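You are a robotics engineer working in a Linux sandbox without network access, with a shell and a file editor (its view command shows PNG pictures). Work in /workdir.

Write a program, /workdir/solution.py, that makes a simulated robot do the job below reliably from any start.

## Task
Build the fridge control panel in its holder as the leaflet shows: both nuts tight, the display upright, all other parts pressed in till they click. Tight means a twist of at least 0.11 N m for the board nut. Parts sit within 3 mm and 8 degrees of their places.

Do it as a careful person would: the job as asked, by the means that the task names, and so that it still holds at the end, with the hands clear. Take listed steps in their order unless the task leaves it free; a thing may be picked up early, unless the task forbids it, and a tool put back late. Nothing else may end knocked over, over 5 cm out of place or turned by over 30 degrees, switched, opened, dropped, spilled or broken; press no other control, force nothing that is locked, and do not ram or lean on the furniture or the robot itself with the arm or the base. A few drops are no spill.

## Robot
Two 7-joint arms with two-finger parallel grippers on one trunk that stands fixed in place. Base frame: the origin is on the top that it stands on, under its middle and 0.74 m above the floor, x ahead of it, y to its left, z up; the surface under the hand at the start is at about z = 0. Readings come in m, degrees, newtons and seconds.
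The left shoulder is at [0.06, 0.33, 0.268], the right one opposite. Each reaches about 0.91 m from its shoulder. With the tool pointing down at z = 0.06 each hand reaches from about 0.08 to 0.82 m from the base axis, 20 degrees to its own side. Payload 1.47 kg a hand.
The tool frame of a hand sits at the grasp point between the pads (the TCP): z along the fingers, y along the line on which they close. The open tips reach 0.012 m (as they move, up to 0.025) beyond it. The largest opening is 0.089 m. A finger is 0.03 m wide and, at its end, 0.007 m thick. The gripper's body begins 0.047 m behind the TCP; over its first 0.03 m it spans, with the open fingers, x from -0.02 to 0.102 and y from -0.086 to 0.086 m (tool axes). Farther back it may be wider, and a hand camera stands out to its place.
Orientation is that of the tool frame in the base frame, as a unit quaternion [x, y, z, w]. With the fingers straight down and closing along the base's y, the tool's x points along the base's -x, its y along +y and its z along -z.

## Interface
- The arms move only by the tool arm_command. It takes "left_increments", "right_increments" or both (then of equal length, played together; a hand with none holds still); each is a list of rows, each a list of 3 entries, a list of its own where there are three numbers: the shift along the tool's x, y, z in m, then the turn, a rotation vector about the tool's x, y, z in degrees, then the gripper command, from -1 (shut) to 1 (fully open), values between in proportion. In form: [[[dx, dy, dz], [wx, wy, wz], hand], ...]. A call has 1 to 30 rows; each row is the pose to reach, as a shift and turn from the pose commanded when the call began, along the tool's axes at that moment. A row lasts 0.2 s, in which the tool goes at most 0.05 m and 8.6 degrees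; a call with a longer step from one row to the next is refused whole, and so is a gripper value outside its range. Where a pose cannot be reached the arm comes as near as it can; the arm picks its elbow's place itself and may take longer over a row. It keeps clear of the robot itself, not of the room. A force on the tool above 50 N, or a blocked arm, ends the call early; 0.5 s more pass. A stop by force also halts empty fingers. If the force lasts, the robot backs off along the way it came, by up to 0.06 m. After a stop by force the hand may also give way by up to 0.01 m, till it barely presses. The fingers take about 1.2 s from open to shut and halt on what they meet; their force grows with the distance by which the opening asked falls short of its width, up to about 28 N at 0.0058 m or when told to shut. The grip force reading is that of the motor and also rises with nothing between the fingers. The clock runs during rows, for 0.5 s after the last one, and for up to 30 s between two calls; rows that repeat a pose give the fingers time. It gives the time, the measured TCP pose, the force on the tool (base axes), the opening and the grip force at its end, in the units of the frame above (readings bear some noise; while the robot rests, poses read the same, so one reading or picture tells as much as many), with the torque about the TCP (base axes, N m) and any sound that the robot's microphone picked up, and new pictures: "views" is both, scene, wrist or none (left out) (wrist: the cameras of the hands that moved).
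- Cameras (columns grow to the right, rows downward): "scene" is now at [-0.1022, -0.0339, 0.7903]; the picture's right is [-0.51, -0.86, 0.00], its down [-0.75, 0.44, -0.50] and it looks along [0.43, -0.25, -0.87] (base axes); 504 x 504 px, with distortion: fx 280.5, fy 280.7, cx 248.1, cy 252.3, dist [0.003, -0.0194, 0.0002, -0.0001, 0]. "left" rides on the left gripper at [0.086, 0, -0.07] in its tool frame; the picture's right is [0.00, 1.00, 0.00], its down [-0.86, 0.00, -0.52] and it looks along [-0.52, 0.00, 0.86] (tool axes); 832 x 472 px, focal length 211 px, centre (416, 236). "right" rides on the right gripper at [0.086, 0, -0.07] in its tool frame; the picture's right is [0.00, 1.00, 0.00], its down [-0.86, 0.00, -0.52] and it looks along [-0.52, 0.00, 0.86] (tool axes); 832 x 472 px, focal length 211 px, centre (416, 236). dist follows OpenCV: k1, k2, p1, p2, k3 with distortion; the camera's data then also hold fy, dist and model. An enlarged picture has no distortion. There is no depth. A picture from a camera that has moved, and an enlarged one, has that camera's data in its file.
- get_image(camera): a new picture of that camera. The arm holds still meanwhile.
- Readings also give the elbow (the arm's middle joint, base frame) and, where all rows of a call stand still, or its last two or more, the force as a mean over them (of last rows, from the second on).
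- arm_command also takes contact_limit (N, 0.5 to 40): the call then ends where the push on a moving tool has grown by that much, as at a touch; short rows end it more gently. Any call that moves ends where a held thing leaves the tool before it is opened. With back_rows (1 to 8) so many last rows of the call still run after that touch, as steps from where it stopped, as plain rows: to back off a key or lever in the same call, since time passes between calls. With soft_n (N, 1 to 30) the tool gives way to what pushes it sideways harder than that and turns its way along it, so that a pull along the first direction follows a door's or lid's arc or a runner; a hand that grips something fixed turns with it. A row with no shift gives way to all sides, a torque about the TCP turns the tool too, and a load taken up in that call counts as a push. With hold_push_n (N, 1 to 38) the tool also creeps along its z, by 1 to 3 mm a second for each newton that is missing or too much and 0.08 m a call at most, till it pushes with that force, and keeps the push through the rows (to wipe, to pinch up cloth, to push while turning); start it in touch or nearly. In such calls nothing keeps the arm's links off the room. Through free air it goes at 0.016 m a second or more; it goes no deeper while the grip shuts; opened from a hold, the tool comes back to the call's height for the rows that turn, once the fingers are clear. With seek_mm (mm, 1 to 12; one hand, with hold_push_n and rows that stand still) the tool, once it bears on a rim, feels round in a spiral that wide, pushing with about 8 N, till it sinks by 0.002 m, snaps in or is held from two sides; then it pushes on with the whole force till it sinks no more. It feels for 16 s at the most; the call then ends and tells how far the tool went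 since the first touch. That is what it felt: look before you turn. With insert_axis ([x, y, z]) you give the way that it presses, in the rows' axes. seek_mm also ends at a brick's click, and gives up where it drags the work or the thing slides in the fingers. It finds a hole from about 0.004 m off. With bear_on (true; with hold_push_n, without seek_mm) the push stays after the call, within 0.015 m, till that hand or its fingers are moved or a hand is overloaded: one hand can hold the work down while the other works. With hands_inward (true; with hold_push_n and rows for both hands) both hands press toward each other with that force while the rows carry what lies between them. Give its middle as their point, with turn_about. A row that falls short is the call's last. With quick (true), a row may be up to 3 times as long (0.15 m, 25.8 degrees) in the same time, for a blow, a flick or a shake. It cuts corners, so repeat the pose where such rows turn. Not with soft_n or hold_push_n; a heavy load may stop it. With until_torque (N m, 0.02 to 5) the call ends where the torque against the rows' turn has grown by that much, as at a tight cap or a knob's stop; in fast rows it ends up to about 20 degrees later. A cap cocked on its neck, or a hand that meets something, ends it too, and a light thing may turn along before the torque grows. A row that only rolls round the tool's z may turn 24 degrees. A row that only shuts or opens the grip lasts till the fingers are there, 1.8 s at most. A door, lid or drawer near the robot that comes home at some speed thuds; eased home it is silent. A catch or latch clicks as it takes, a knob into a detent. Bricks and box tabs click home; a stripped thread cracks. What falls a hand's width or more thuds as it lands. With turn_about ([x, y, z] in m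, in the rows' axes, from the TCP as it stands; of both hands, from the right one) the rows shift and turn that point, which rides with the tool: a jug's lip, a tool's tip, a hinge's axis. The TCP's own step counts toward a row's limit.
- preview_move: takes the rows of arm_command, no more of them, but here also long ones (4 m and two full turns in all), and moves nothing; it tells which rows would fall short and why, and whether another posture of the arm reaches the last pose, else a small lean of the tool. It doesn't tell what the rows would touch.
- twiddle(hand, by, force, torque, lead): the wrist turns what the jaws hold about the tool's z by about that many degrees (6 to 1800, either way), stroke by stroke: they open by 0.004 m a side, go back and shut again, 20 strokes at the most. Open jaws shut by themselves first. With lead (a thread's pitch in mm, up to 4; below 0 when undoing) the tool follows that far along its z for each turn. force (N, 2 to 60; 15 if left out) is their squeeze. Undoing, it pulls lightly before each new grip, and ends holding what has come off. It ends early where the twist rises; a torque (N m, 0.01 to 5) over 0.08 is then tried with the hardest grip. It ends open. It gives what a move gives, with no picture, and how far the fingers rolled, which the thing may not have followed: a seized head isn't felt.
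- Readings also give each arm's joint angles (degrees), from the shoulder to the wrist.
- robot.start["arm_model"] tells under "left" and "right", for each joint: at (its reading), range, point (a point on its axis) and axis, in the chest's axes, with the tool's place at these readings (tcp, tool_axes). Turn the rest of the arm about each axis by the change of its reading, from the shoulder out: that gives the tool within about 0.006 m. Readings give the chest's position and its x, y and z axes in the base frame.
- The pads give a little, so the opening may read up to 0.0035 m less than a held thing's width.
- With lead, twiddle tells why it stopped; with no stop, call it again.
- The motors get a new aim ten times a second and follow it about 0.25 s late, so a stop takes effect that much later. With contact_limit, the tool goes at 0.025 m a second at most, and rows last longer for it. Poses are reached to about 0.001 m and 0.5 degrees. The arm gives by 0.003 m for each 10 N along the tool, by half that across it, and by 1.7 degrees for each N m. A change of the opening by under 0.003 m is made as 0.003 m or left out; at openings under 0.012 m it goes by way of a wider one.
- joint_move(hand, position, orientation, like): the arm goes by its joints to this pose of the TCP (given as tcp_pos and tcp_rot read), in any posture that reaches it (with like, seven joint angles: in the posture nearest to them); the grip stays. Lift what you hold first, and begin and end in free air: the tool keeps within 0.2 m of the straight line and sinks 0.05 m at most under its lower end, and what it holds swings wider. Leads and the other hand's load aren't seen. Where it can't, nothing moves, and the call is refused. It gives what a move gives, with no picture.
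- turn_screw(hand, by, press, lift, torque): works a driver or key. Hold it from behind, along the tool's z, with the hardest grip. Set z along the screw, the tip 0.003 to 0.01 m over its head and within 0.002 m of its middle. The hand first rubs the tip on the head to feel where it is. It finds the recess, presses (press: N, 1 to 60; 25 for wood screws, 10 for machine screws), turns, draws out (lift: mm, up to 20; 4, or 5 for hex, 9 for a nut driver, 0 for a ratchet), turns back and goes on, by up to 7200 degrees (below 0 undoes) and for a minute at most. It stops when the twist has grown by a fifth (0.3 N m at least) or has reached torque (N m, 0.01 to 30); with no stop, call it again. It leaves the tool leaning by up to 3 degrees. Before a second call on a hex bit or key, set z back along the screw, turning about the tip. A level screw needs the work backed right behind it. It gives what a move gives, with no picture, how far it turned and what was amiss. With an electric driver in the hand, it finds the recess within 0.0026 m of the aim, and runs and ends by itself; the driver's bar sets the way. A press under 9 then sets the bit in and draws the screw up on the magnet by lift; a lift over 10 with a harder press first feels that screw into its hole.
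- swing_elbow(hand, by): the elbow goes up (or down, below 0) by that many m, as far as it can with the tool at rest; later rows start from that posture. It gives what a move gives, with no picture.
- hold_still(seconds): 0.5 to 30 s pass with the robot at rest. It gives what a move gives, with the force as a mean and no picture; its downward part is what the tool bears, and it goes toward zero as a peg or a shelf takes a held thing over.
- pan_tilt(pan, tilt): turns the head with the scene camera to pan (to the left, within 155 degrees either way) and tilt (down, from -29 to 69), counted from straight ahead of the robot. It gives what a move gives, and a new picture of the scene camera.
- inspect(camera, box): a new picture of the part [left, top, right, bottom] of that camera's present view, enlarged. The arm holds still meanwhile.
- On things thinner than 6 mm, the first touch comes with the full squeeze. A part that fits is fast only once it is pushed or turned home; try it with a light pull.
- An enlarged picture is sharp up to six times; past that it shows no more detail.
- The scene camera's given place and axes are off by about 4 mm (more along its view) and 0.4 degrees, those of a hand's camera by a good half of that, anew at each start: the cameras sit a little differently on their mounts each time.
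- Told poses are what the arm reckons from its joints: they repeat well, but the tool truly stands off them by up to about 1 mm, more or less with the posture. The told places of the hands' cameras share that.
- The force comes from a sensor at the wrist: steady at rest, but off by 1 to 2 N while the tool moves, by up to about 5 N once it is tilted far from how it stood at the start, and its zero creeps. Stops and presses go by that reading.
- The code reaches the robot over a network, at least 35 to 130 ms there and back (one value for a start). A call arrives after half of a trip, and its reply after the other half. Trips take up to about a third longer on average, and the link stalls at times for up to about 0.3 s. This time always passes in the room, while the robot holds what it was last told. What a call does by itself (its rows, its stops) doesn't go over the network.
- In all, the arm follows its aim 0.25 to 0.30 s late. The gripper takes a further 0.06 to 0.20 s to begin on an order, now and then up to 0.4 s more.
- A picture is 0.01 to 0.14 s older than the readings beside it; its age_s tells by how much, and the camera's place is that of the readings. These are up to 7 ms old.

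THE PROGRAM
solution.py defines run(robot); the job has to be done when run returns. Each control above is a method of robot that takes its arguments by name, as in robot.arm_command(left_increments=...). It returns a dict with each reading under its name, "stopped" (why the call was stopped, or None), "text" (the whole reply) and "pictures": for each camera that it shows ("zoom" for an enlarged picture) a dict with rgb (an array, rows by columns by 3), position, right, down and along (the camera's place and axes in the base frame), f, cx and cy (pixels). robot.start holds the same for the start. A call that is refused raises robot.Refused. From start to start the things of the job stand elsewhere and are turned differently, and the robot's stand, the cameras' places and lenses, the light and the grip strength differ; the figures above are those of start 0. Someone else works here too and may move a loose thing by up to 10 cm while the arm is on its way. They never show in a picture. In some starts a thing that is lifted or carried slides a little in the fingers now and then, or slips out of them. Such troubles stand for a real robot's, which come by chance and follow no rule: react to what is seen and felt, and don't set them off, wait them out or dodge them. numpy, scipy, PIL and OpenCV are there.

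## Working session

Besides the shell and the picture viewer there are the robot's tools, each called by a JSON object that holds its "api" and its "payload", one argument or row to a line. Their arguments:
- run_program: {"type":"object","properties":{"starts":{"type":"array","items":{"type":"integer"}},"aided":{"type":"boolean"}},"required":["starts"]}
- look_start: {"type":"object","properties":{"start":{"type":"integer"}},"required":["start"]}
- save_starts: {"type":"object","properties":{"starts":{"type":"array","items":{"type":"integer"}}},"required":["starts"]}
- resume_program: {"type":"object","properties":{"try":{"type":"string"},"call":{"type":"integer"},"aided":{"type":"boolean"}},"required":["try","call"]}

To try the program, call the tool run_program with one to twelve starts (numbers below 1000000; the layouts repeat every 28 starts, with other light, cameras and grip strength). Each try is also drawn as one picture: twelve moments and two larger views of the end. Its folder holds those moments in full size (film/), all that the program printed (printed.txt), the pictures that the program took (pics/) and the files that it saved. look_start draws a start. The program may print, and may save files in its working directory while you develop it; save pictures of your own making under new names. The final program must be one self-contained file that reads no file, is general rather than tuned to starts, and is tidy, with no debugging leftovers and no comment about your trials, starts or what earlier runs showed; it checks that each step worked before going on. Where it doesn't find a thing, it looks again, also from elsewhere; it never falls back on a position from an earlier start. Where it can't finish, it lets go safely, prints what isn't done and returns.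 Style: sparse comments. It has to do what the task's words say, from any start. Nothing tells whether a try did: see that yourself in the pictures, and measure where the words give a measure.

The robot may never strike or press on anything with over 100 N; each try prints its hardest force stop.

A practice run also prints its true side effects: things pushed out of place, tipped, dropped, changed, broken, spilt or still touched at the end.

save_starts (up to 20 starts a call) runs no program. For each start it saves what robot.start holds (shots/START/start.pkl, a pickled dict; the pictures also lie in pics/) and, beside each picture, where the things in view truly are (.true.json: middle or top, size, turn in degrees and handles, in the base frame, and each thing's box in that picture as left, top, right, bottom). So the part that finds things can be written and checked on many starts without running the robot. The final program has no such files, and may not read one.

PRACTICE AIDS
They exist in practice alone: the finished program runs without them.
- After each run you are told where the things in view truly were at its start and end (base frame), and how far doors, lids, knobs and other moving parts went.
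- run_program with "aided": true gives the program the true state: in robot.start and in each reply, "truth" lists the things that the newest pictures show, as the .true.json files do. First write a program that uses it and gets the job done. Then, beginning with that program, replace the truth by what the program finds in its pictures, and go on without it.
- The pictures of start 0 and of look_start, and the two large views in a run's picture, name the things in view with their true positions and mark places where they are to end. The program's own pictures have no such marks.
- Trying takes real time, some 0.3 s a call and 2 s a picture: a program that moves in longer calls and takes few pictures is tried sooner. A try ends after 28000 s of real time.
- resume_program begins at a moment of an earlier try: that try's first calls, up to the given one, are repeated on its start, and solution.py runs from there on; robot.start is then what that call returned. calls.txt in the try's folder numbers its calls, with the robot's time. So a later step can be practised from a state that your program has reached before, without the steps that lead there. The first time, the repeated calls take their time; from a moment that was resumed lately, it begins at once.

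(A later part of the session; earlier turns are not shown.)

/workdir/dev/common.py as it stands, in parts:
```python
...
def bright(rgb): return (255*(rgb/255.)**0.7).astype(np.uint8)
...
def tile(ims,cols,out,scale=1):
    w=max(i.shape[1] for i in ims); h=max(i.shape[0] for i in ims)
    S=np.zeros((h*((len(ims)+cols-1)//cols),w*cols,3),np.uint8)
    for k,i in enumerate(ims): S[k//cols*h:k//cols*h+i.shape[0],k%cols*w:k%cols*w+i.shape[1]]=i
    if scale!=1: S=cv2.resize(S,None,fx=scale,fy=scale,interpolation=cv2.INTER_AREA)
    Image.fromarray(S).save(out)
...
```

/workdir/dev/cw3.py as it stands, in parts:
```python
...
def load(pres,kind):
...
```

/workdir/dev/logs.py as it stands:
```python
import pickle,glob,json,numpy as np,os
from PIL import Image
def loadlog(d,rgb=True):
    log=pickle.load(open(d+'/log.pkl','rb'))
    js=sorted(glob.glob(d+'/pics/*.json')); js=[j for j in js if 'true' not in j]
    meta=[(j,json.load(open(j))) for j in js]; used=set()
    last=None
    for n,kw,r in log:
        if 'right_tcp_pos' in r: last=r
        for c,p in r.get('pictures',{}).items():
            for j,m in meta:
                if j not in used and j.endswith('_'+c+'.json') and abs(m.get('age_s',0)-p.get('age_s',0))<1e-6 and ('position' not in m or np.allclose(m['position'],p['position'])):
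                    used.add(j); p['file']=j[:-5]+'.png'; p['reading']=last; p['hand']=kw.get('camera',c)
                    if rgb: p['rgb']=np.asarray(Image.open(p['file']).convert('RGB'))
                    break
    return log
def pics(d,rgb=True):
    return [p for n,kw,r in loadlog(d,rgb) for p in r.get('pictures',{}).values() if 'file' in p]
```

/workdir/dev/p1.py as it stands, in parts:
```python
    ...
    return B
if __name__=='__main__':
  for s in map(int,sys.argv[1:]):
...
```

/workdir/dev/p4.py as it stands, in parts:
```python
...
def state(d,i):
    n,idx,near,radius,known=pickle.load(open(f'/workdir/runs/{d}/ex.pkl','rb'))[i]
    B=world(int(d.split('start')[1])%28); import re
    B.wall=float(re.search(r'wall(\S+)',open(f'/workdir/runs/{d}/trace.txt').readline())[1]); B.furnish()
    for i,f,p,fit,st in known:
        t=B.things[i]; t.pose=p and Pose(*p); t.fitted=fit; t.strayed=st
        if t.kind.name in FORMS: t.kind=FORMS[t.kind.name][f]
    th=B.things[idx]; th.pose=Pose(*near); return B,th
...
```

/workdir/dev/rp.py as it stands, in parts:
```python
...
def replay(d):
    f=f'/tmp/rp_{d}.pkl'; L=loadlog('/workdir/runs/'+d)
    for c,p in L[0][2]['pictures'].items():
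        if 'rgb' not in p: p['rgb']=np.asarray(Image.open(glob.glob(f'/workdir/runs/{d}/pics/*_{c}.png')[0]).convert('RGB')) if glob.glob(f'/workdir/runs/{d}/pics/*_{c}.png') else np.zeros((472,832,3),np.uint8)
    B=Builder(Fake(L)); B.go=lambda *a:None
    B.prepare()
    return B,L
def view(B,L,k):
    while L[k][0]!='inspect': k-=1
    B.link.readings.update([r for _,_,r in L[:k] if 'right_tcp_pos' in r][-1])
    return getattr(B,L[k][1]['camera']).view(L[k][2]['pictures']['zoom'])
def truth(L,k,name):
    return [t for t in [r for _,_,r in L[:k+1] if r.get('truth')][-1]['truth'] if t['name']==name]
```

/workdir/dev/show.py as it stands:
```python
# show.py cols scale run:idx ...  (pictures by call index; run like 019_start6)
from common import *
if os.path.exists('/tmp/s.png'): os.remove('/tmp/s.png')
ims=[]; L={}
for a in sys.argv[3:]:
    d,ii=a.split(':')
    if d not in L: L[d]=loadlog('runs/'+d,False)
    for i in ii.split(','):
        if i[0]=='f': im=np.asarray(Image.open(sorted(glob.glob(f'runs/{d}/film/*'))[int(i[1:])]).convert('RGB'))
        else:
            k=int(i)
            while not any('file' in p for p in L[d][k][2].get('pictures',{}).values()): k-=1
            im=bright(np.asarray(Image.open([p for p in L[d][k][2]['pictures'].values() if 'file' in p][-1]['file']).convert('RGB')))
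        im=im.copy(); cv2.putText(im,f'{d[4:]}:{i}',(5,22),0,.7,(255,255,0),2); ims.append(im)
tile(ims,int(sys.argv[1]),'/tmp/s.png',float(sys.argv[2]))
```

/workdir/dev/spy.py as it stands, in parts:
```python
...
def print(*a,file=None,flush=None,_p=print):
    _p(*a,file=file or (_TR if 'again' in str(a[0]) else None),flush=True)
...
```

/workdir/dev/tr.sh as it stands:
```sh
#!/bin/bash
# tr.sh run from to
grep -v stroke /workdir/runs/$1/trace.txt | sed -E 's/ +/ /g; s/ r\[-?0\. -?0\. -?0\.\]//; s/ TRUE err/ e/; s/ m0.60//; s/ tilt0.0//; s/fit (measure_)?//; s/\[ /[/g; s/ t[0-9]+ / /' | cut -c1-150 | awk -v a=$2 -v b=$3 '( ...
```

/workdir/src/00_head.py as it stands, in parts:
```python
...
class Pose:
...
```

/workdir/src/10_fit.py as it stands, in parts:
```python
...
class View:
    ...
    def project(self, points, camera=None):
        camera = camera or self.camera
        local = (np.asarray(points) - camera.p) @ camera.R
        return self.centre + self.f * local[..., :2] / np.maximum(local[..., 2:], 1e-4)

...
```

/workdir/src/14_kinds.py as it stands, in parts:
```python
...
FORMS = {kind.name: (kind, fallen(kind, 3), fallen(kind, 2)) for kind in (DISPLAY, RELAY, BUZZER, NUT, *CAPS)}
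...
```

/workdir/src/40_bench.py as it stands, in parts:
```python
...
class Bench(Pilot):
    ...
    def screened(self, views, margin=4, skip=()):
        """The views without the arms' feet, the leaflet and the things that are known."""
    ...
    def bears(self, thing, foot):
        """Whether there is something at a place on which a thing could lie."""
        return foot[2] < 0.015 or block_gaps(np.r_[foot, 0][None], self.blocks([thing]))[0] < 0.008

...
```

```bash
cd /workdir && python dev/show.py 3 0.6 037_start144:506,508,510,512 037_start260:623,625,627,629,643; cat src/10_fit.py
```

```text
# ---------------------------------------------------------------- edge models and their fit to pictures

BRIGHT = np.array([1, 1, 1]) / 3
RED = np.array([1, -0.5, -0.5])
GREEN = np.array([-0.5, 1, -0.5])
BLUE = np.array([-0.7, -0.3, 1])
YELLOW = np.array([0.5, 0.5, -1])
ORANGE = np.array([1, 0, -1])
ANY = np.zeros(3)


def rectangle(x, y, length, width):
    return np.array([x, y]) + np.array([[-1, -1], [1, -1], [1, 1], [-1, 1]]) * [length / 2, width / 2]


def circle(x, y, diameter, corners=36):
    angle = np.arange(corners) * 2 * np.pi / corners
    return np.array([x, y]) + np.c_[np.cos(angle), np.sin(angle)] * diameter / 2


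def side_normals(polygon):
    return np.cross(unit(np.c_[np.roll(polygon, -1, 0) - polygon, np.zeros(len(polygon))]), EZ)


class Shape:
    """Edges and hiding solids of a thing, given in mm.

    Each edge point has a tangent, a direction that points into the thing, the colour that grows
    in that direction, and the normals of the two faces that meet there.
    """

    def __init__(self, spacing=2.0):
        self.spacing = spacing
        self.rows = []
        self.solids = []

    def line(self, a, b, inward, colour=ANY, faces=(EZ, EZ), outline=False, tag=0):
        a, b = np.asarray(a, float), np.asarray(b, float)
        count = max(1, int(round(np.linalg.norm(b - a) / self.spacing)))
        for share in (np.arange(count) + 0.5) / count:
            self.rows.append(np.r_[(a + share * (b - a)) * MM, unit(b - a), inward, colour, *faces, outline, tag])
        return self

    def patch(self, polygon, z, colour=ANY, tag=0):
        """A flat mark; its corners run counter-clockwise."""
        for a, b in zip(polygon, np.roll(polygon, -1, 0)):
            self.line(np.r_[a, z], np.r_[b, z], np.cross(EZ, unit(np.r_[b - a, 0])), colour, tag=tag)
        return self

    def solid(self, polygon, low, high, bevel=0.0):
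        out = side_normals(polygon)
        offsets = np.r_[(out[:, :2] * polygon).sum(1), high, -low] - bevel
        self.solids.append((np.vstack([out, EZ, -EZ]), offsets * MM))
        return self

    def prism(self, polygon, low, high, colour=ANY, foot=True, creases=False, bevel=0.0, tag=0):
        """A convex upright solid: its outline in its colour, and its inner edges if asked."""
        out = side_normals(polygon)
        for a, b, side, before in zip(polygon, np.roll(polygon, -1, 0), out, np.roll(out, 1, 0)):
            corner = (side + before) * (1 - side @ before)
            edges = [(np.r_[a, high], np.r_[b, high], EZ, side + EZ), (np.r_[a, low], np.r_[a, high], before, corner),
                     (np.r_[a, low], np.r_[b, low], -EZ, side - EZ)]
            for start, end, face, outward in edges[:2 + foot]:
                self.line(start - bevel * outward, end - bevel * outward, -side - face, colour, (side, face),
                          not (creases and face is EZ), tag)
        return self.solid(polygon, low, high, bevel)

    def socket(self, inner, outer, low, high, tag=0):
        """A pale rim."""
        self.patch(outer, high, ANY, tag).patch(inner, high, -BRIGHT, tag)
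        step = max(1, len(inner) // 8)
        for k in range(0, len(inner), step):
            self.solid(np.array([inner[k - step], outer[k - step], outer[k], inner[k]]), low, high)
        return self

    def add(self, other, pose=Pose()):
        for row in other.rows:
            vectors = row[:18].reshape(6, 3) @ pose.R.T
            self.rows.append(np.r_[vectors[0] + pose.p, *vectors[1:3], row[9:12], *vectors[4:], row[18:]])
        for normals, offsets in other.solids:
            self.solids.append((normals @ pose.R.T, offsets + normals @ pose.R.T @ pose.p))
        return self

    def done(self):
        rows = np.array(self.rows)
        self.points, self.tangents, self.inward, self.colour, self.face_a, self.face_b = np.split(rows[:, :18], 6, 1)
        self.outline, self.tag = rows[:, 18] > 0, rows[:, 19].astype(int)
        return self

    def hides(self, eye, points, slack=0.6 * MM):
        hidden = np.zeros(len(points), bool)
        rays = points - eye
        end = 1 - slack / np.linalg.norm(rays, axis=1)
        for normals, offsets in self.solids:
            rate = rays @ normals.T
            rate[np.abs(rate) < 1e-12] = 1e-12
            at = (offsets - 0.15 * MM - normals @ eye) / rate
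            enter = np.where(rate < 0, at, 0).max(1)
            leave = np.where(rate > 0, at, 1).min(1)
            hidden |= enter < np.minimum(leave, end)
        return hidden

    def seen_from(self, eye):
        """Indices of the edge points in sight, and their colours."""
        rays = eye - self.points
        a, b = (rays * self.face_a).sum(1) > 0, (rays * self.face_b).sum(1) > 0
        index = np.flatnonzero((a != b) | (a & b & ~self.outline))
        index = index[~self.hides(eye, self.points[index])]
        crease = (a & b & (self.face_a != self.face_b).any(1))[index]
        return index, np.where(crease[:, None], 0, self.colour[index])


class Balls:
    """Balls that hide what lies behind them."""

    def __init__(self, balls):
        self.balls = balls

    def hides(self, eye, points):
        length = np.linalg.norm(points - eye, axis=1)
        rays, hidden = (points - eye) / length[:, None], np.zeros(len(points), bool)
        for centre, radius in zip(self.balls[:, :3] - eye, self.balls[:, 3]):
            along = rays @ centre
            hidden |= (centre @ centre - along ** 2 < radius ** 2) & (along > 0) & (along < length)
        return hidden


def camera_pose(picture):
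    axes = np.c_[picture['right'], picture['down'], picture['along']]
    return Pose(picture['position'], Rotation.from_matrix(axes).as_matrix())


class View:
    """A picture with the corrected pose of its camera, and the shapes that hide parts of it."""

    def __init__(self, picture, mount=np.zeros(6), tint=np.ones(3), tool=None, screens=()):
        self.told = camera_pose(picture)
        self.camera = self.mounted(mount)
        self.f = picture['f']
        self.centre = np.array([picture['cx'], picture['cy']]) - 0.5
        self.tool, self.screens = tool, list(screens)
        self.rgb = picture['rgb']
        self.size = np.array(self.rgb.shape[1::-1])
        self.image = cv2.GaussianBlur((self.rgb / tint).astype(np.float32), (0, 0), 0.8)

    def mounted(self, mount):
        return self.told @ Pose().nudged(mount[:6])

    def behind(self, screens):
        view = copy.copy(self)
        view.screens = self.screens + list(screens)
        return view

    def project(self, points, camera=None):
        camera = camera or self.camera
        local = (np.asarray(points) - camera.p) @ camera.R
        return self.centre + self.f * local[..., :2] / np.maximum(local[..., 2:], 1e-4)

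    def shows(self, points, border=3):
        points = np.asarray(points)
        pixels = self.project(points)
        seen = ((pixels > border) & (pixels < self.size - border)).all(-1)
        for shape, pose in self.screens:
            back = pose.inv()
            seen[seen] = ~shape.hides(back(self.camera.p), back(points[seen]))
        return seen

    def sample(self, pixels):
        flat = np.asarray(pixels, np.float32).reshape(len(pixels), -1, 2)
        values = cv2.remap(self.image, flat, None, cv2.INTER_LINEAR, borderMode=cv2.BORDER_REPLICATE)
        return values.reshape(*np.shape(pixels)[:-1], 3)


def grey_tint(pixels):
    """The colour cast, from pixels of which most are grey."""
    shares = (pixels + 1) / (pixels + 1).mean(1, keepdims=True)
    tint = np.median(shares, 0)
    for width in (0.1, 0.05, 0.03):
        weight = np.exp(-((shares - tint) ** 2).sum(1) / width ** 2) + 1e-12
        tint = weight @ shares / weight.sum()
    return tint


class Sighting:
    """The edge points of one shape in one view, and the picture's contrast across each of them."""

    def __init__(self, view, shape, place, x, reach):
        self.view, self.place = view, place
        pose, camera = place(x, view)
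        index, colour = shape.seen_from(pose.inv()(camera.p))
        keep = view.shows(pose(shape.points[index]))
        self.index, colour = index[keep], colour[keep]
        self.points, self.tag = shape.points[self.index], shape.tag[self.index]
        self.origin = self.pixels(x)
        along, inward = (view.project(pose(self.points + 0.2 * MM * way[self.index]), camera) - self.origin
                         for way in (shape.tangents, shape.inward))
        along = unit(along + 1e-9)
        self.normal = along[:, ::-1] * [1, -1]
        self.normal *= np.where((self.normal * inward).sum(1) < 0, -1, 1)[:, None]
        self.pixel = np.maximum((pose(self.points) - camera.p) @ camera.R[:, 2], 0.02) / view.f
        self.steps = int(np.clip(reach / self.pixel.min(), 2, 90)) + 3 if len(self.index) else 3
        self.contrast = np.zeros((len(self.index), 2 * self.steps - 1))
        if len(self.index):
            self.contrast = self.profile(along, colour, shape.spacing * MM)

    def profile(self, along, colour, spacing):
        across = np.arange(-self.steps, self.steps + 1)[:, None, None] * self.normal[:, None, None]
        width = np.clip(0.4 * spacing / self.pixel, 0.7, 4)[:, None] * np.linspace(-1, 1, 5)
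        spots = self.origin[:, None, None] + across + (width[..., None] * along[:, None])[:, None]
        values = self.view.sample(spots).mean(2)
        level = cv2.blur(values.mean(2), (9, 1))[:, 1:-1] + 25
        slope = (values[:, 2:] - values[:, :-2]) / level[..., None]
        signed = (slope * colour[:, None]).sum(2)
        return np.where(colour.any(1)[:, None], np.maximum(signed, 0), np.sqrt((slope ** 2).mean(2)))

    def pixels(self, x):
        pose, camera = self.place(x, self.view)
        return self.view.project(pose(self.points), camera)

    def offsets(self, x):
        return ((self.pixels(x) - self.origin) * self.normal).sum(1)

    def slopes(self, x):
        here = self.offsets(x)
        return np.array([self.offsets(x + step) - here for step in np.eye(len(x)) * 1e-5]).T / 1e-5

    def support(self, offsets, blur):
        votes = self.contrast / (self.contrast + 0.06)
        votes = cv2.GaussianBlur(votes.astype(np.float32), (0, 1), blur, sigmaY=1e-3)
        column = np.clip(np.rint(offsets).astype(int) + self.steps - 1, 0, votes.shape[1] - 1)
        return votes[np.arange(len(votes)), column].sum(-1)

    def peaks(self, reach):
        """Offset of the nearest clear edge from each point, and a weight for it."""
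        at = np.arange(self.contrast.shape[1]) - self.steps + 1
        c = self.contrast
        top = np.pad((c[:, 1:-1] >= c[:, :-2]) & (c[:, 1:-1] > c[:, 2:]), ((0, 0), (1, 1)))
        width = np.maximum(reach / self.pixel, 1.5)[:, None]
        best = np.clip((top * c * np.exp(-(at / width) ** 2)).argmax(1), 1, len(at) - 2)
        rows = np.arange(len(c))
        left, middle, right = c[rows, best - 1], c[rows, best], c[rows, best + 1]
        shift = np.clip(0.5 * (left - right) / np.minimum(left - 2 * middle + right, -1e-6), -0.5, 0.5)
        return at[best] + shift, top[rows, best] * middle ** 2 / (middle ** 2 + 0.04 ** 2)


@dataclass
class Fit:
    x: np.ndarray
    score: float
    count: int
    sightings: list
    hits: list

    def share(self, tag):
        """How well the edges with a tag fit; middling if they are out of sight."""
        hits = np.concatenate([hit[s.tag == tag] for s, hit in zip(self.sightings, self.hits)] + [[]])
        return hits.mean() if len(hits) else 0.6


def fit_edges(items, x, spread, search=None, reach=(1.2 * MM, 0.7 * MM, 0.5 * MM)):
    """Fits parameters x so that shapes lie on the edges of pictures.

    items: (view, shape, place), where place(x, view) gives the poses of shape and camera.
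    spread: how far each parameter may be off. search: (span, step) of each, for a first grid search.
    """
    prior = np.array(x, float)
    x = prior.copy()

    def sight(far):
        return [s for s in (Sighting(*item, x, far) for item in items) if len(s.index)]

    if search is not None:
        axes = [np.linspace(-span, span, 2 * int(round(span / step)) + 1) for span, step in search]
        grid = np.array(list(itertools.product(*axes)))
        votes = np.zeros(len(grid))
        for probe, item in ((Sighting(*item, x, 0), item) for item in items):
            if len(probe.index):
                slopes = probe.slopes(x)
                far = (np.abs(slopes) @ [span for span, _ in search] * probe.pixel).max()
                blur = max(0.35 * np.median(np.abs(slopes) @ [step * (span > 0) for span, step in search]), 0.6)
                sighting = Sighting(*item, x, far)
                for part in np.array_split(np.arange(len(grid)), len(grid) // 1500 + 1):
                    votes[part] += sighting.support(grid[part] @ slopes.T, blur)
        x = x + grid[np.argmax(votes * (1 - 0.02 * ((grid / spread) ** 2).mean(1)))]
    sightings, hits = [], []
    for far in reach:
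        sightings = sight(far)
        if not sightings:
            return Fit(x, 0.0, 0, [], [])
        found, strength = (np.concatenate(v) for v in zip(*(s.peaks(far) for s in sightings)))
        pixel = np.concatenate([s.pixel for s in sightings])
        noise = np.maximum(0.3 * far / pixel, 0.6)
        slopes = np.vstack([s.slopes(x) for s in sightings])
        step = np.zeros(len(x))
        for _ in range(6):
            miss = found - slopes @ step
            weight = 0.3 * strength / (noise ** 2 + miss ** 2) * noise ** 2 / (noise ** 2 + 0.25 * miss ** 2)
            normal = slopes.T @ (weight[:, None] * slopes) + np.diag(1 / np.square(spread))
            step = np.linalg.solve(normal, slopes.T @ (weight * found) + (prior - x) / np.square(spread))
        x = x + step
        hit = strength * (np.abs(found - slopes @ step) < np.maximum(0.45 * MM / pixel, 1.2))
        hits = np.split(hit, np.cumsum([len(s.index) for s in sightings])[:-1])
    return Fit(x, float(hit.mean()), len(hit), sightings, hits)


FLAT = (0, 1, 5)
LEVEL = (0, 1, 2, 5)
FREE = (0, 1, 2, 3, 4, 5)
LONG_REACH = np.array([2, 1.2, 0.7, 0.5]) * MM


def fit_pose(views, shape, pose, free=FLAT, spread=(0.01, 0.01, 0.2), search=None, frame=None, **more):
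    """Fits a pose, which moves along and about the free axes of a frame (if none, the base's axes through the pose)."""
    frame = frame or Pose(pose.p)
    local = frame.inv() @ pose

    def posed(x):
        step = np.zeros(6)
        step[list(free)] = x
        return frame @ Pose().nudged(step) @ local

    items = [(view, shape, lambda x, view: (posed(x), view.camera)) for view in views]
    fit = fit_edges(items, np.zeros(len(free)), np.array(spread), search, **more)
    return posed(fit.x), fit
```

View /tmp/s.png

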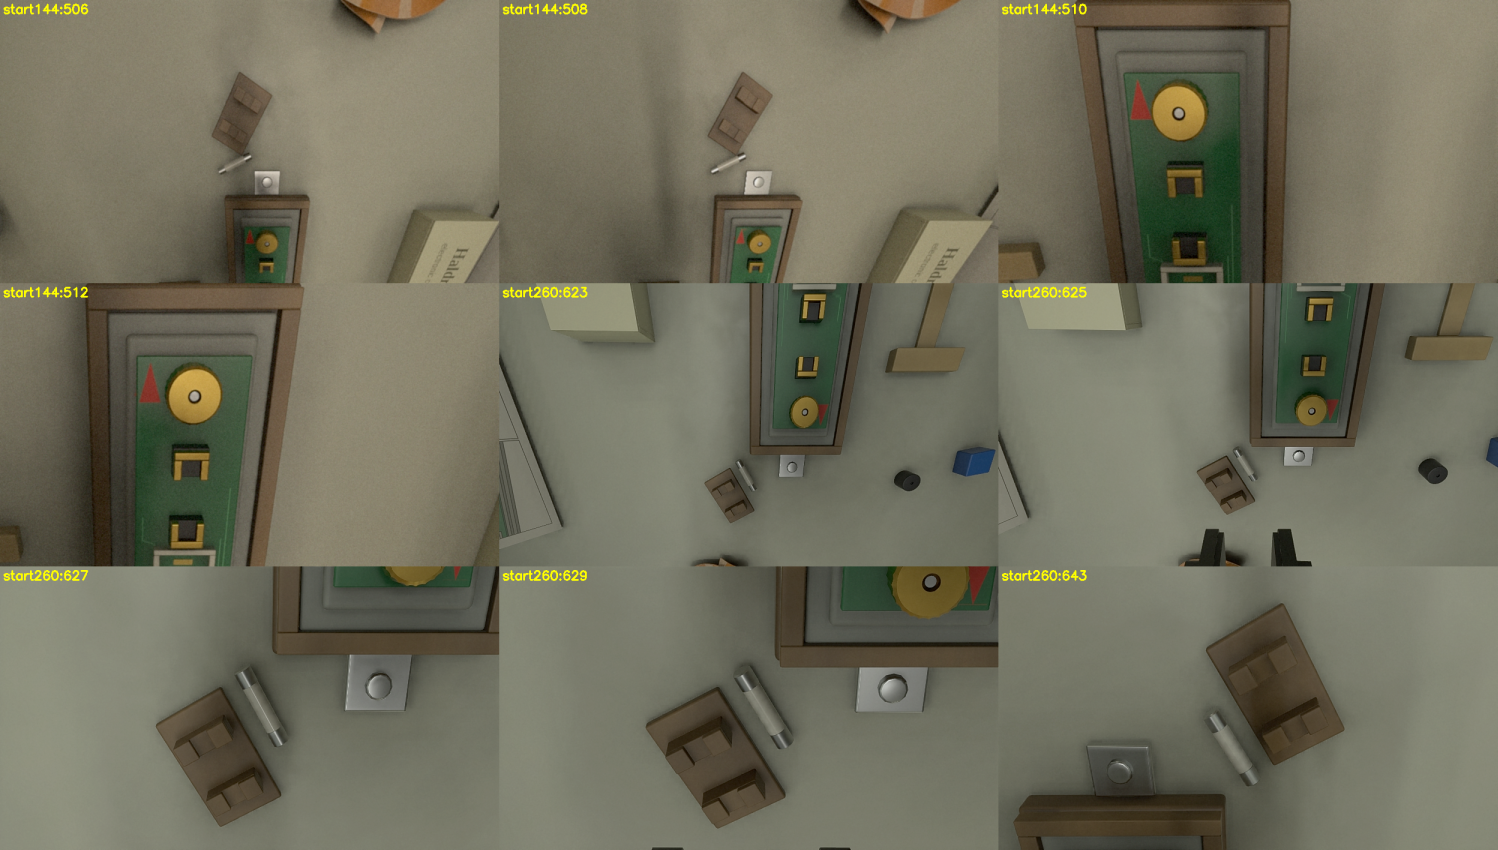

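```bash
cd /workdir && sed -n 1,122p src/12_shapes.py | grep -n -A14 "def fuse_shape\|^MARK\|def fuse_rest" | cut -c1-130; sed -n 1,75p dev/spy.py | cut -c1-220; cat dev/common.py | head -20
```

```text
7:MARK = 1  # tag of the edges that tell one end of a thing from the other
8-
9-
10-def arrow(tip, base, y):
11-    return np.array([[tip, y], [base, y - 3.9], [base, y + 3.9]])
12-
13-
14-def finger_shape(opening):
15-    """Both fingers in the tool frame."""
16-    finger = Shape(1.0).prism(rectangle(0, 1.025, 31.55, 2.05), 0.87, 39.2, -BRIGHT, bevel=0.2)
17-    finger.prism(rectangle(0, 4.43, 30.9, 4.76), 2.8, 40.9, -BRIGHT)
18-    finger.prism(rectangle(0, 10.35, 14.5, 7.05), 11.7, 34, -BRIGHT)
19-    tips = Pose((0.87 * MM, 0, tip_depth(opening)), turn(EX * np.pi))
20-    shape = Shape(1.0)
21-    for side in (0, np.pi):
--
64:def fuse_shape():
65-    tube = Shape(1.0).prism(circle(0, 0, 6.5, 24), -16, 16)
66-    shape = Shape(1.0).add(tube, Pose((0, 0, 3 * MM), turn(EY * np.pi / 2)))
67-    for side in (-1, 1):
68-        shape.line((side * 9.7, -2, 5.7), (side * 9.7, 2, 5.7), -side * EX)
69-    return shape.done()
70-
71-
72:def fuse_rest_shape():
73-    shape = Shape(1.5).prism(rectangle(0, 0, 50, 30), 0, 2.7, RED)
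74-    for x, y in itertools.product((-12, 12), (-7.4, 7.4)):
75-        shape.prism(rectangle(x, y, 8, 7), 2.7, 13.8, foot=False, creases=True)
76-    return shape.done()
77-
78-
79-def display_shape():
80-    shape = Shape(1.5).prism(rectangle(0, 0, 48, 24), 0, 18, -BRIGHT, creases=True, bevel=0.45)
81-    return shape.patch(rectangle(0, -9.6, 42.6, 2.5), 18, BRIGHT, MARK).done()
82-
83-
84-def cover_shape():
85-    shape = Shape(2.5).prism(rectangle(0, 0, 320, 56), 0, 33.8, creases=True)
86-    shape.patch(rectangle(12, 0, 48.5, 25.5), 33.8, -BRIGHT)


# ---- dev trace
import sys as _sys, time as _time
np.set_printoptions(precision=1,suppress=True,linewidth=200)
_TR=open('trace.txt','w'); _S={'b':None,'truth':[],'n':0,'t':0}
_NAMES={'holder':'panel back plate','board':'circuit board','cover':'panel cover','display':'number display','nut':'board nut','orange cap':'orange key cap','blue cap':'blue key cap','green cap':'green key cap'}
def _say(*a): print(f"{_S['n']:4d} t{_S['t']:.0f}",*a,file=_TR,flush=True)
def _truth(kind,pose):
    ts=[t for t in _S['truth'] if t['name']==_NAMES.get(kind.name,kind.name)]
    if not ts: return ''
    c=pose((0,0,.013 if kind is BOARD else kind.height/2)); t=min(ts,key=lambda t:np.linalg.norm(c-t['centre']))
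    ey=wrap(np.degrees(pose.yaw)-t['yaw'],360/kind.turns) if kind.turns and 'yaw' in t else 0
    return f" TRUE err{(c-t['centre'])*1e3} yaw{ey:.1f} tilt{t.get('tilt')} z{t.get('foot_top_z')}"
_call=Link.call
def _c(s,name,**k):
    _S['n']+=1
    if _S['n']>_S.get('calls',1400) or _S['t']>_S.get('secs',2600): raise SystemError('dev budget')
    try: r=_call(s,name,**k)
    except Refusal as e: _say('REFUSED',str(e)[:300]); raise
    _S['t']=r.get('time',_S['t'])
    if r.get('truth'): _S['truth']=r['truth']
    if r.get('stopped') and 'as was asked' not in r['stopped'] and 'torque grew' not in r['stopped']: _say('STOP',name,r['stopped'][:200])
    if r.get('heard'): _say('HEARD',r['heard'])
    for l in r.get('text','').split('\n'):
        if any(w in l for w in ('leant','fell short','falls short','out of reach','bumped','touched','slid','slip')): _say('TEXT',l[:200])
    return r
Link.call=_c
_fp=fit_pose
def fit_pose(views,shape,pose,*a,**k):
    p,f=_fp(views,shape,pose,*a,**k); who=_sys._getframe(1).f_code.co_name
    if who in ('measure_plate','measure_base','aim'):
        kind=[q for q in (BOARD,COVER,FUSE,DISPLAY,RELAY,BUZZER,NUT,*CAPS) if q.shape is shape]; d=pose.step_to(p)
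        _say('  fit',who,kind[0].name if kind else 'pin/plate',f's{f.score:.2f} n{f.count} d{d[:3]@Pose.flat(0,0,0,pose.yaw).R*1e3} r{np.degrees(d[3:]@Pose.flat(0,0,0,pose.yaw).R)}',_truth(kind[0],p) if kind else '')
    return p,f
def _wrap(cls,name,show):
    f=getattr(cls,name)
    def g(s,*a,**k):
        try: r=f(s,*a,**k)
        except Exception as e:
            if not getattr(e,'_said',0): e._said=1; _say('RAISE',name,type(e).__name__,e)
            raise
        if show: _say(name,show(s,r,*a))
        return r
    setattr(cls,name,g)
_bf=best_fit
def _form(k): return ('','/lying','/inverted')[FORMS[k.name].index(k)] if k.name in FORMS else ''
def best_fit(views,guesses,slack):
    kind,p,f=_bf(views,guesses,slack); who=_sys._getframe(1).f_code.co_name
    if who not in('find','find_near'): _say('  best',who,kind.name+_form(kind),f's{f.score:.2f} m{f.share(MARK):.2f} n{f.count} d{(p.p-guesses[0][1].p)*1e3} tilt{np.degrees(p.tilt):.1f}',_truth(kind,p))
    return kind,p,f
_rf=refine
def refine(views,kind,pose,slack):
    p,f=_rf(views,kind,pose,slack)
    if _sys._getframe(1).f_code.co_name in('confirm','fell_home','centre_fuse'): _say('  refine',kind.name,f's{f.score:.2f} n{f.count} d{(p.p-pose.p)*1e3} tilt{np.degrees(p.tilt):.1f}',_truth(kind,p))
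    return p,f
_wrap(Bench,'survey',lambda s,r:' '.join(f"{t.kind.name}{t.pose.p*1e3 if t.pose else None}" for t in s.things)+f' wall{s.wall:.3f} leaflet{s.leaflet.p*1e3}')
_wrap(Bench,'search',lambda s,r,t,*a:f'{t.kind.name}{_form(t.kind)} {t.pose.p*1e3}'+_truth(t.kind,t.pose))
_wrap(Handler,'take',lambda s,r,t,*a:f'== {t.kind.name} {s.active.side} g{t.grip.width:.0f}@{t.grip.along},{t.grip.heading},{t.grip.spare} o{s.active.opening*1e3:.1f} lean{180-np.degrees(s.active.tool.tilt):.0f} q{np.deg
_wrap(Handler,'put_down',lambda s,r,*a:'')
_wrap(Handler,'recover',None)
_wrap(Builder,'touch',lambda s,r,*a:f'{r*1e3:.1f}')
_wrap(Builder,'push',lambda s,r,*a:f"{r} {a}")
_wrap(Builder,'screw',lambda s,r,*a:f"{r}")
_wrap(Builder,'fit',None)
_wrap(Builder,'measure_hold',lambda s,r,*a:f'{s.held.kind.name} s{s.hold_score:.2f} hold{s.hold.p*1e3}'+_truth(s.held.kind,r))
_ex=Bench.examine; _EX=[]
def _examine(s,t,near,radius=.04):
    import pickle
    known=[(i,FORMS[o.kind.name].index(o.kind) if o.kind.name in FORMS else 0,o.pose and (o.pose.p,o.pose.R),o.fitted,o.strayed) for i,o in enumerate(s.things)]
    t0=_time.process_time(); r=_ex(s,t,near,radius); _EX.append((_S['n'],s.things.index(t),(near.p,near.R),radius,known)); pickle.dump(_EX,open('ex.pkl','wb'))
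    _say('examine',radius,f'{_time.process_time()-t0:.0f}s',f'{t.kind.name}{_form(t.kind)} {t.pose.p*1e3}'+_truth(t.kind,t.pose) if r else 'NO'+_truth(t.kind,near)); return r
Bench.examine=_examine
def print(*a,file=None,flush=None,_p=print):
    _p(*a,file=file or (_TR if 'again' in str(a[0]) else None),flush=True)
import sys,glob,os,pickle,json
sys.path.insert(0,'/workdir/dev')
from logs import *
from PIL import Image
for _f in sorted(glob.glob('/workdir/src/*.py')): exec(compile(open(_f).read(),_f,'exec'),globals())
np.set_printoptions(precision=4,suppress=True,linewidth=200)
def bright(rgb): return (255*(rgb/255.)**0.7).astype(np.uint8)
def draw(fit,view,k=1,im=None):
    if im is None: im=cv2.resize(bright(view.rgb),None,fx=k,fy=k,interpolation=cv2.INTER_CUBIC)
    for s,h in zip(fit.sightings,fit.hits):
        if s.view is view:
            for p,ok in zip(s.pixels(fit.x),h):
                cv2.circle(im,tuple(np.rint(((p+0.5)*k-0.5)*16).astype(int).tolist()),12,(0,255,255) if ok>0.3 else (255,0,0),-1,cv2.LINE_AA,4)
    return im
def tile(ims,cols,out,scale=1):
    w=max(i.shape[1] for i in ims); h=max(i.shape[0] for i in ims)
    S=np.zeros((h*((len(ims)+cols-1)//cols),w*cols,3),np.uint8)
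    for k,i in enumerate(ims): S[k//cols*h:k//cols*h+i.shape[0],k%cols*w:k%cols*w+i.shape[1]]=i
    if scale!=1: S=cv2.resize(S,None,fx=scale,fy=scale,interpolation=cv2.INTER_AREA)
    Image.fromarray(S).save(out)
```

```bash
cd /workdir && dev/tr.sh 037_start115 586 680 | cut -c1-120 | head -32; echo; dev/tr.sh 037_start173 489 690 | cut -c1-120| head -30; echo; dev/tr.sh 037_start231 731 800 | cut -c1-120| head -12;  echo; dev/tr.sh 037_start202 436 530 | cut -c1-120| head -12
```

```text
 586 refine nut s0.78 n92 d[-0.9 -0.7 0. ] e[0.7 -0.1 0. ] yaw0.0 tilt0 z[0.029, 0.04]
 586 PLAN fuse 1
 590 best sight fuse s0.96 n96 d[0.5 -1. 0. ] e[0.1 -1.4 -0.2] yaw-0.1 tilt9 z[0.012, 0.019]
 595 take == fuse right g6@0,0,13 o6.5 lean25 q[54. 25. -7. 106. -14. 68. 146.]
 599 DROPPED fuse
 599 RAISE Trouble the fuse is not in the fingers
 605 examine 0.09 2s fuse [299.1 -1.7 5.4] e[-43.9 72.3 -12.6] yaw-85.3 tilt12 z[0.017, 0.025]
 609 examine 0.04 2s fuse [287.7 -17.6 12.7] e[-55.3 56.4 -5.3] yaw-0.3 tilt12 z[0.017, 0.025]
 609 search fuse [287.7 -17.6 12.7] e[-55.3 56.4 -5.3] yaw-0.3 tilt12 z[0.017, 0.025]
 614 RAISE Trouble the fuse is out of reach
 620 examine 0.09 2s fuse [342.5 -20.2 15.2] e[-0.5 53.8 -2.8] yaw0.0 tilt12 z[0.017, 0.025]
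 624 examine 0.04 2s fuse [343. -19.2 14.8] e[0. 54.8 -3.2] yaw-0.2 tilt12 z[0.017, 0.025]
 624 search fuse [343. -19.2 14.8] e[0. 54.8 -3.2] yaw-0.2 tilt12 z[0.017, 0.025]
 628 RAISE Trouble the fuse is out of reach
 634 examine 0.09 2s fuse [286.1 -44.8 10.5] e[-56.9 29.2 -7.5] yaw-0.5 tilt12 z[0.017, 0.025]
 638 examine 0.04 1s fuse [288.2 -67.8 21. ] e[-54.8 6.2 3. ] yaw0.5 tilt12 z[0.017, 0.025]
 638 search fuse [288.2 -67.8 21. ] e[-54.8 6.2 3. ] yaw0.5 tilt12 z[0.017, 0.025]
 642 best sight fuse s0.66 n96 d[-0.3 -0.6 0. ] e[-55.1 5.6 3. ] yaw-0.3 tilt12 z[0.017, 0.025]
 648 RAISE take Trouble the fingers do not get round the fuse
 653 examine 0.04 1s fuse [287.6 -51.7 4.8] e[-55.4 22.3 -13.2] yaw-0.2 tilt12 z[0.017, 0.025]
 658 RAISE Trouble the fuse is out of reach
 664 examine 0.09 1s fuse [300.5 1.8 0. ] e[-42.5 75.8 -18. ] yaw-89.7 tilt12 z[0.017, 0.025]
 668 examine 0.04 1s fuse [303.4 -6.6 20.4] e[-39.6 67.4 2.4] yaw89.9 tilt12 z[0.017, 0.025]
 668 search fuse [303.4 -6.6 20.4] e[-39.6 67.4 2.4] yaw89.9 tilt12 z[0.017, 0.025]
 671 best sight fuse s0.70 n96 d[-0.5 1.4 0. ] e[-40.1 68.7 2.4] yaw-89.5 tilt12 z[0.017, 0.025]
 674 RAISE take Trouble the fingers do not get round the fuse
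 679 examine 0.04 1s fuse [323.3 -5.2 12.2] e[-19.7 68.8 -5.8] yaw89.7 tilt11 z[0.017, 0.025]

 489 refine nut s0.80 n86 d[-1.7 -0.4 0. ] e[0.6 -1.6 0. ] yaw0.0 tilt0 z[0.029, 0.04]
 489 PLAN fuse 1
 493 best sight fuse s0.91 n96 d[0.6 -0.6 0. ] e[0.4 -1.2 -0.2] yaw0.3 tilt9 z[0.012, 0.019]
 501 take == fuse right g6@0,0,13 o6.4 lean25 q[47. 11. -4. 127. -19. 61. 145.]
 505 DROPPED fuse
 505 RAISE Trouble the fuse is not in the fingers
 511 examine 0.09 2s fuse [285.2 -152.1 0. ] e[-29.8 22.9 -35. ] yaw-1.2 tilt153 z[0.028, 0.049]
 515 examine 0.04 1s fuse [287.1 -131.1 11.4] e[-27.9 43.9 -23.6] yaw-1.1 tilt153 z[0.028, 0.049]
 515 search fuse [287.1 -131.1 11.4] e[-27.9 43.9 -23.6] yaw-1.1 tilt153 z[0.028, 0.049]
 519 RAISE Trouble the fuse is out of reach
 525 examine 0.09 2s fuse [342.2 -121.3 13.6] e[27.2 53.7 -21.4] yaw-1.2 tilt153 z[0.028, 0.049]
 529 examine 0.04 1s fuse [342.3 -146.6 11.6] e[27.3 28.4 -23.4] yaw-1.3 tilt153 z[0.028, 0.049]
 529 search fuse [342.3 -146.6 11.6] e[27.3 28.4 -23.4] yaw-1.3 tilt153 z[0.028, 0.049]
 533 RAISE Trouble the fuse is out of reach
 539 examine 0.09 2s fuse [287. -166.9 11.7] e[-28. 8.1 -23.3] yaw-1.1 tilt153 z[0.028, 0.049]
 543 examine 0.04 1s fuse [286.8 -139.6 16.5] e[-28.2 35.4 -18.5] yaw-1.2 tilt153 z[0.028, 0.049]
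 543 search fuse [286.8 -139.6 16.5] e[-28.2 35.4 -18.5] yaw-1.2 tilt153 z[0.028, 0.049]
 547 best sight fuse s0.72 n90 d[1. 1.8 0. ] e[-27.2 37.2 -18.5] yaw-1.3 tilt153 z[0.028, 0.049]
 550 RAISE take Trouble the fingers do not get round the fuse
 555 examine 0.04 1s fuse [300.3 -107. 13.3] e[-14.7 67. -21.7] yaw88.9 tilt153 z[0.028, 0.049]
 559 RAISE Trouble the fuse is out of reach
 565 examine 0.09 2s fuse [286.6 -182.1 16. ] e[-28.4 -8.1 -19. ] yaw-0.9 tilt153 z[0.028, 0.049]
 569 examine 0.04 2s fuse [286.6 -204.4 13.6] e[-28.4 -30.4 -21.4] yaw-1.2 tilt153 z[0.028, 0.049]
 569 search fuse [286.6 -204.4 13.6] e[-28.4 -30.4 -21.4] yaw-1.2 tilt153 z[0.028, 0.049]
 573 RAISE Trouble the fuse is out of reach
 579 examine 0.09 1s fuse [287. -280.3 12.7] e[-28. -106.3 -22.3] yaw-1.2 tilt153 z[0.028, 0.049]
 583 examine 0.04 1s fuse [285.6 -312.8 24.8] e[-29.4 -138.8 -10.2] yaw-1.2 tilt153 z[0.028, 0.049]
 583 search fuse [285.6 -312.8 24.8] e[-29.4 -138.8 -10.2] yaw-1.2 tilt153 z[0.028, 0.049]
 586 best sight fuse s0.61 n96 d[1.3 1. 0. ] e[-28. -137.8 -10.2] yaw0.3 tilt153 z[0.028, 0.049]
 589 RAISE take Trouble the fingers do not get round the fuse

 731 refine nut s0.89 n90 d[1.5 0.7 0. ] e[0.5 0.8 -0. ] yaw0.0 tilt0 z[0.029, 0.04]
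 731 PLAN fuse 0
 736 best sight fuse s0.93 n96 d[0.1 0.8 0. ] e[0.1 1.1 -0.2] yaw0.7 tilt9 z[0.012, 0.019]
 741 take == fuse right g6@0,0,13 o6.4 lean25 q[25. 22. -4. 118. -138. -40. 75.]
 743 DROPPED fuse
 743 RAISE Trouble the fuse is not in the fingers
 749 examine 0.09 2s fuse [293.3 -107.3 29.9] e[-71.7 -40.3 29.9] yaw-3.7 tilt6 z[0.0, 0.007]
 753 examine 0.04 1s fuse [293.1 -83.5 15.8] e[-71.9 -16.5 15.8] yaw-3.9 tilt6 z[0.0, 0.007]
 753 search fuse [293.1 -83.5 15.8] e[-71.9 -16.5 15.8] yaw-3.9 tilt6 z[0.0, 0.007]
 759 best sight fuse s0.81 n88 d[0.2 -0.1 0. ] e[-71.7 -16.6 15.8] yaw-3.8 tilt6 z[0.0, 0.007]
 762 RAISE take Trouble the fingers do not get round the fuse
 767 examine 0.04 1s fuse [293.7 -67.9 14.7] e[-71.3 -0.9 14.7] yaw-3.8 tilt6 z[0.0, 0.007]

 436 refine nut s0.86 n86 d[-0.7 -1. 0. ] e[-0.7 -1.1 0. ] yaw0.0 tilt0 z[0.029, 0.04]
 436 PLAN fuse 1
 440 best sight fuse s0.92 n96 d[-0.2 -0.3 0. ] e[-0.6 -0.8 -0.2] yaw0.0 tilt9 z[0.012, 0.019]
 446 take == fuse right g6@0,0,13 o6.3 lean25 q[35. 6. 7. 140. 47. 22. -84.]
 450 DROPPED fuse
 450 RAISE Trouble the fuse is not in the fingers
 456 examine 0.09 2s fuse [328.5 -6.2 13. ] e[12.5 59.8 -27. ] yaw-89.8 tilt24 z[0.039, 0.047]
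 460 examine 0.04 1s fuse [300.2 -6.8 16.7] e[-15.8 59.2 -23.3] yaw-89.6 tilt24 z[0.039, 0.047]
 460 search fuse [300.2 -6.8 16.7] e[-15.8 59.2 -23.3] yaw-89.6 tilt24 z[0.039, 0.047]
 464 best sight fuse s0.73 n90 d[1.3 0.6 0. ] e[-14.5 59.8 -23.3] yaw-90.0 tilt24 z[0.039, 0.047]
 470 RAISE take Trouble the fingers do not get round the fuse
 475 examine 0.04 1s fuse [327.2 -6. 34.6] e[11.2 60. -5.4] yaw89.7 tilt24 z[0.039, 0.047]
```

```bash
cd /workdir && grep -l "ex.pkl" dev/*.py; cat > dev/fx.py <<'E'
# collects the examine calls for the fuse in which it truly is in the searched square
from rp import *
def cases(runs,name='fuse',all_=False):
    for d in runs:
        EX=pickle.load(open(f'/workdir/runs/{d}/ex.pkl','rb')); B=None
        for n,i,near,radius,known in EX:
            if B is None: B,L=replay(d)
            th=B.things[i]
            if name and th.kind.name!=name: continue
            for j,form,pose,fitted,strayed in known:
                o=B.things[j]; o.kind=FORMS[o.kind.name][form] if o.kind.name in FORMS else o.kind
                o.pose=pose and Pose(*pose); o.fitted=fitted; o.strayed=strayed
            ks=[k for k in range(n,0,-1) if L[k][0]=='inspect'][:2][::-1]
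            ts=[t for k in ks for t in truth(L,k,{'nut':'board nut','display':'number display'}.get(th.kind.name,th.kind.name.replace(' cap',' key cap')))]
            near=Pose(*near); t=min(ts,key=lambda t:np.linalg.norm(near.p-t['centre'])) if ts else None
            inside=t is not None and np.abs(near.p-t['centre'])[:2].max()<radius-0.005
            if inside or all_: yield d,n,B,th,[view(B,L,k) for k in ks],near,radius,t,inside
if __name__=='__main__':
    ims=[]
    for d,n,B,th,views,near,radius,t,_ in cases(sys.argv[1:]):
        v=views[0]; c=v.project(np.array(t['centre'])); s=0.03*v.f/np.linalg.norm(v.camera.p-t['centre'])
        M=np.array([[100/s,0,100-100/s*c[0]],[0,100/s,100-100/s*c[1]]]); im=cv2.warpAffine(bright(v.rgb),M,(200,200),flags=cv2.INTER_CUBIC)
        cv2.putText(im,f'{d[9:]}:{n} {radius}',(2,12),0,.4,(255,255,0)); ims.append(im)
    print(len(ims)); tile(ims[::max(1,len(ims)//28+1)],7,'/tmp/s.png')
E
python dev/fx.py 037_start115 037_start144 037_start173 037_start202 037_start231 037_start260
```

```text
dev/p4.py
dev/spy.py
37
```

View /tmp/s.png

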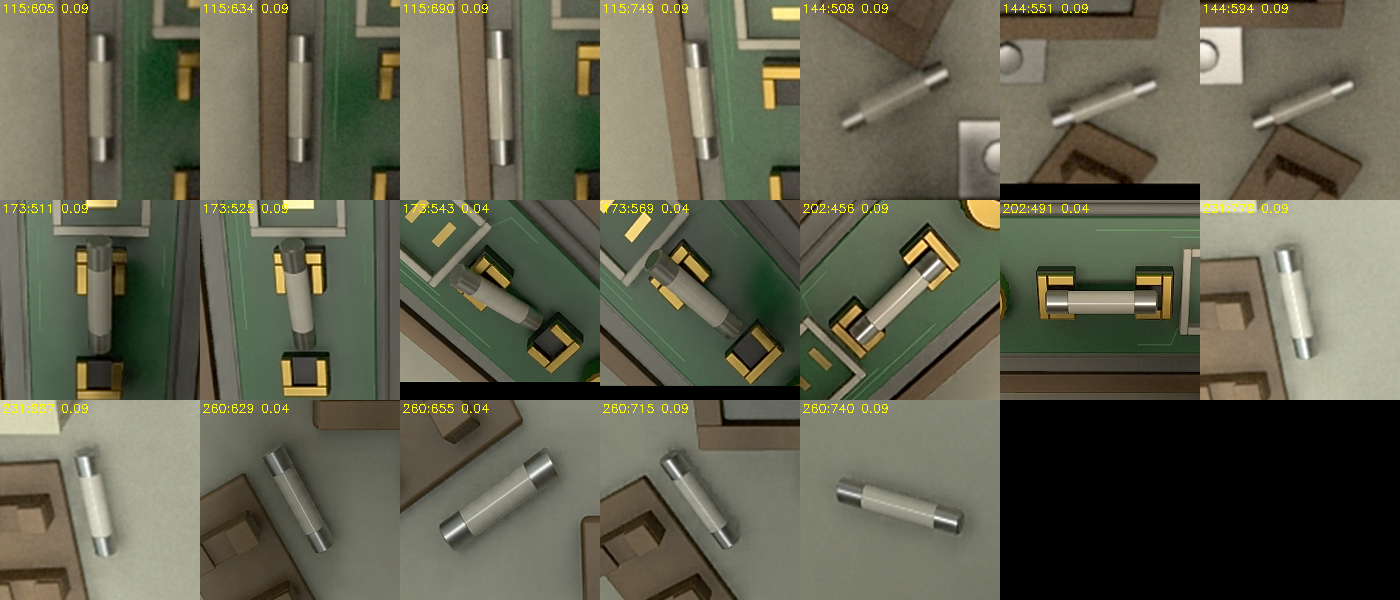

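```bash
cd /workdir && cat > dev/fy.py <<'E'
from fx import *
import common, time
G=common.__dict__
def load():
    try: return pickle.load(open('/tmp/fuse_cases.pkl','rb'))
    except Exception: pass
R=['037_start115','037_start144','037_start173','037_start202','037_start231','037_start260']
def evaluate(runs=R,every=1,neg=4,verbose=True):
    res=[];c=0
    for d,n,B,th,views,near,radius,t,inside in cases(runs,all_=True):
        if not inside:
            c+=1
            if c%neg: continue
        bases=[o for o in B.things if o.kind.long or o in (th,B.fuse_rest)]
        views=B.screened(views,1,bases)
        f=G['find_near'](views,th.forms,near,radius,lambda foot:B.bears(th,foot))
        e=None if f is None or t is None else (f[1]((0,0,.003))-t['centre'])*1e3
        ok=f is not None and e is not None and np.linalg.norm(e)<6
        res.append((d[9:],inside,'ok' if ok else 'none' if f is None else 'ghost'))
        if verbose and (not ok and (inside or f)): print(d[9:],n,radius,inside,res[-1][2],None if e is None else e.round(1))
    import collections; print(sorted(collections.Counter(res).items()))
if __name__=='__main__': evaluate(verbose=len(sys.argv)>1)
E
time python dev/fy.py
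```

```text
[(('115', np.False_, 'ghost'), 3), (('115', np.True_, 'ghost'), 8), (('144', np.False_, 'ghost'), 4), (('144', np.True_, 'ghost'), 6), (('173', np.False_, 'ghost'), 3), (('173', np.True_, 'ghost'), 8), (('202', np.True_, 'ghost'), 2), (('202', np.True_, 'ok'), 1), (('231', np.False_, 'ghost'), 5), (('231', np.True_, 'ghost'), 4), (('260', np.False_, 'ghost'), 2), (('260', np.True_, 'ghost'), 8)]
real	2m42.971s
user	2m43.657s
sys	0m2.377s
```

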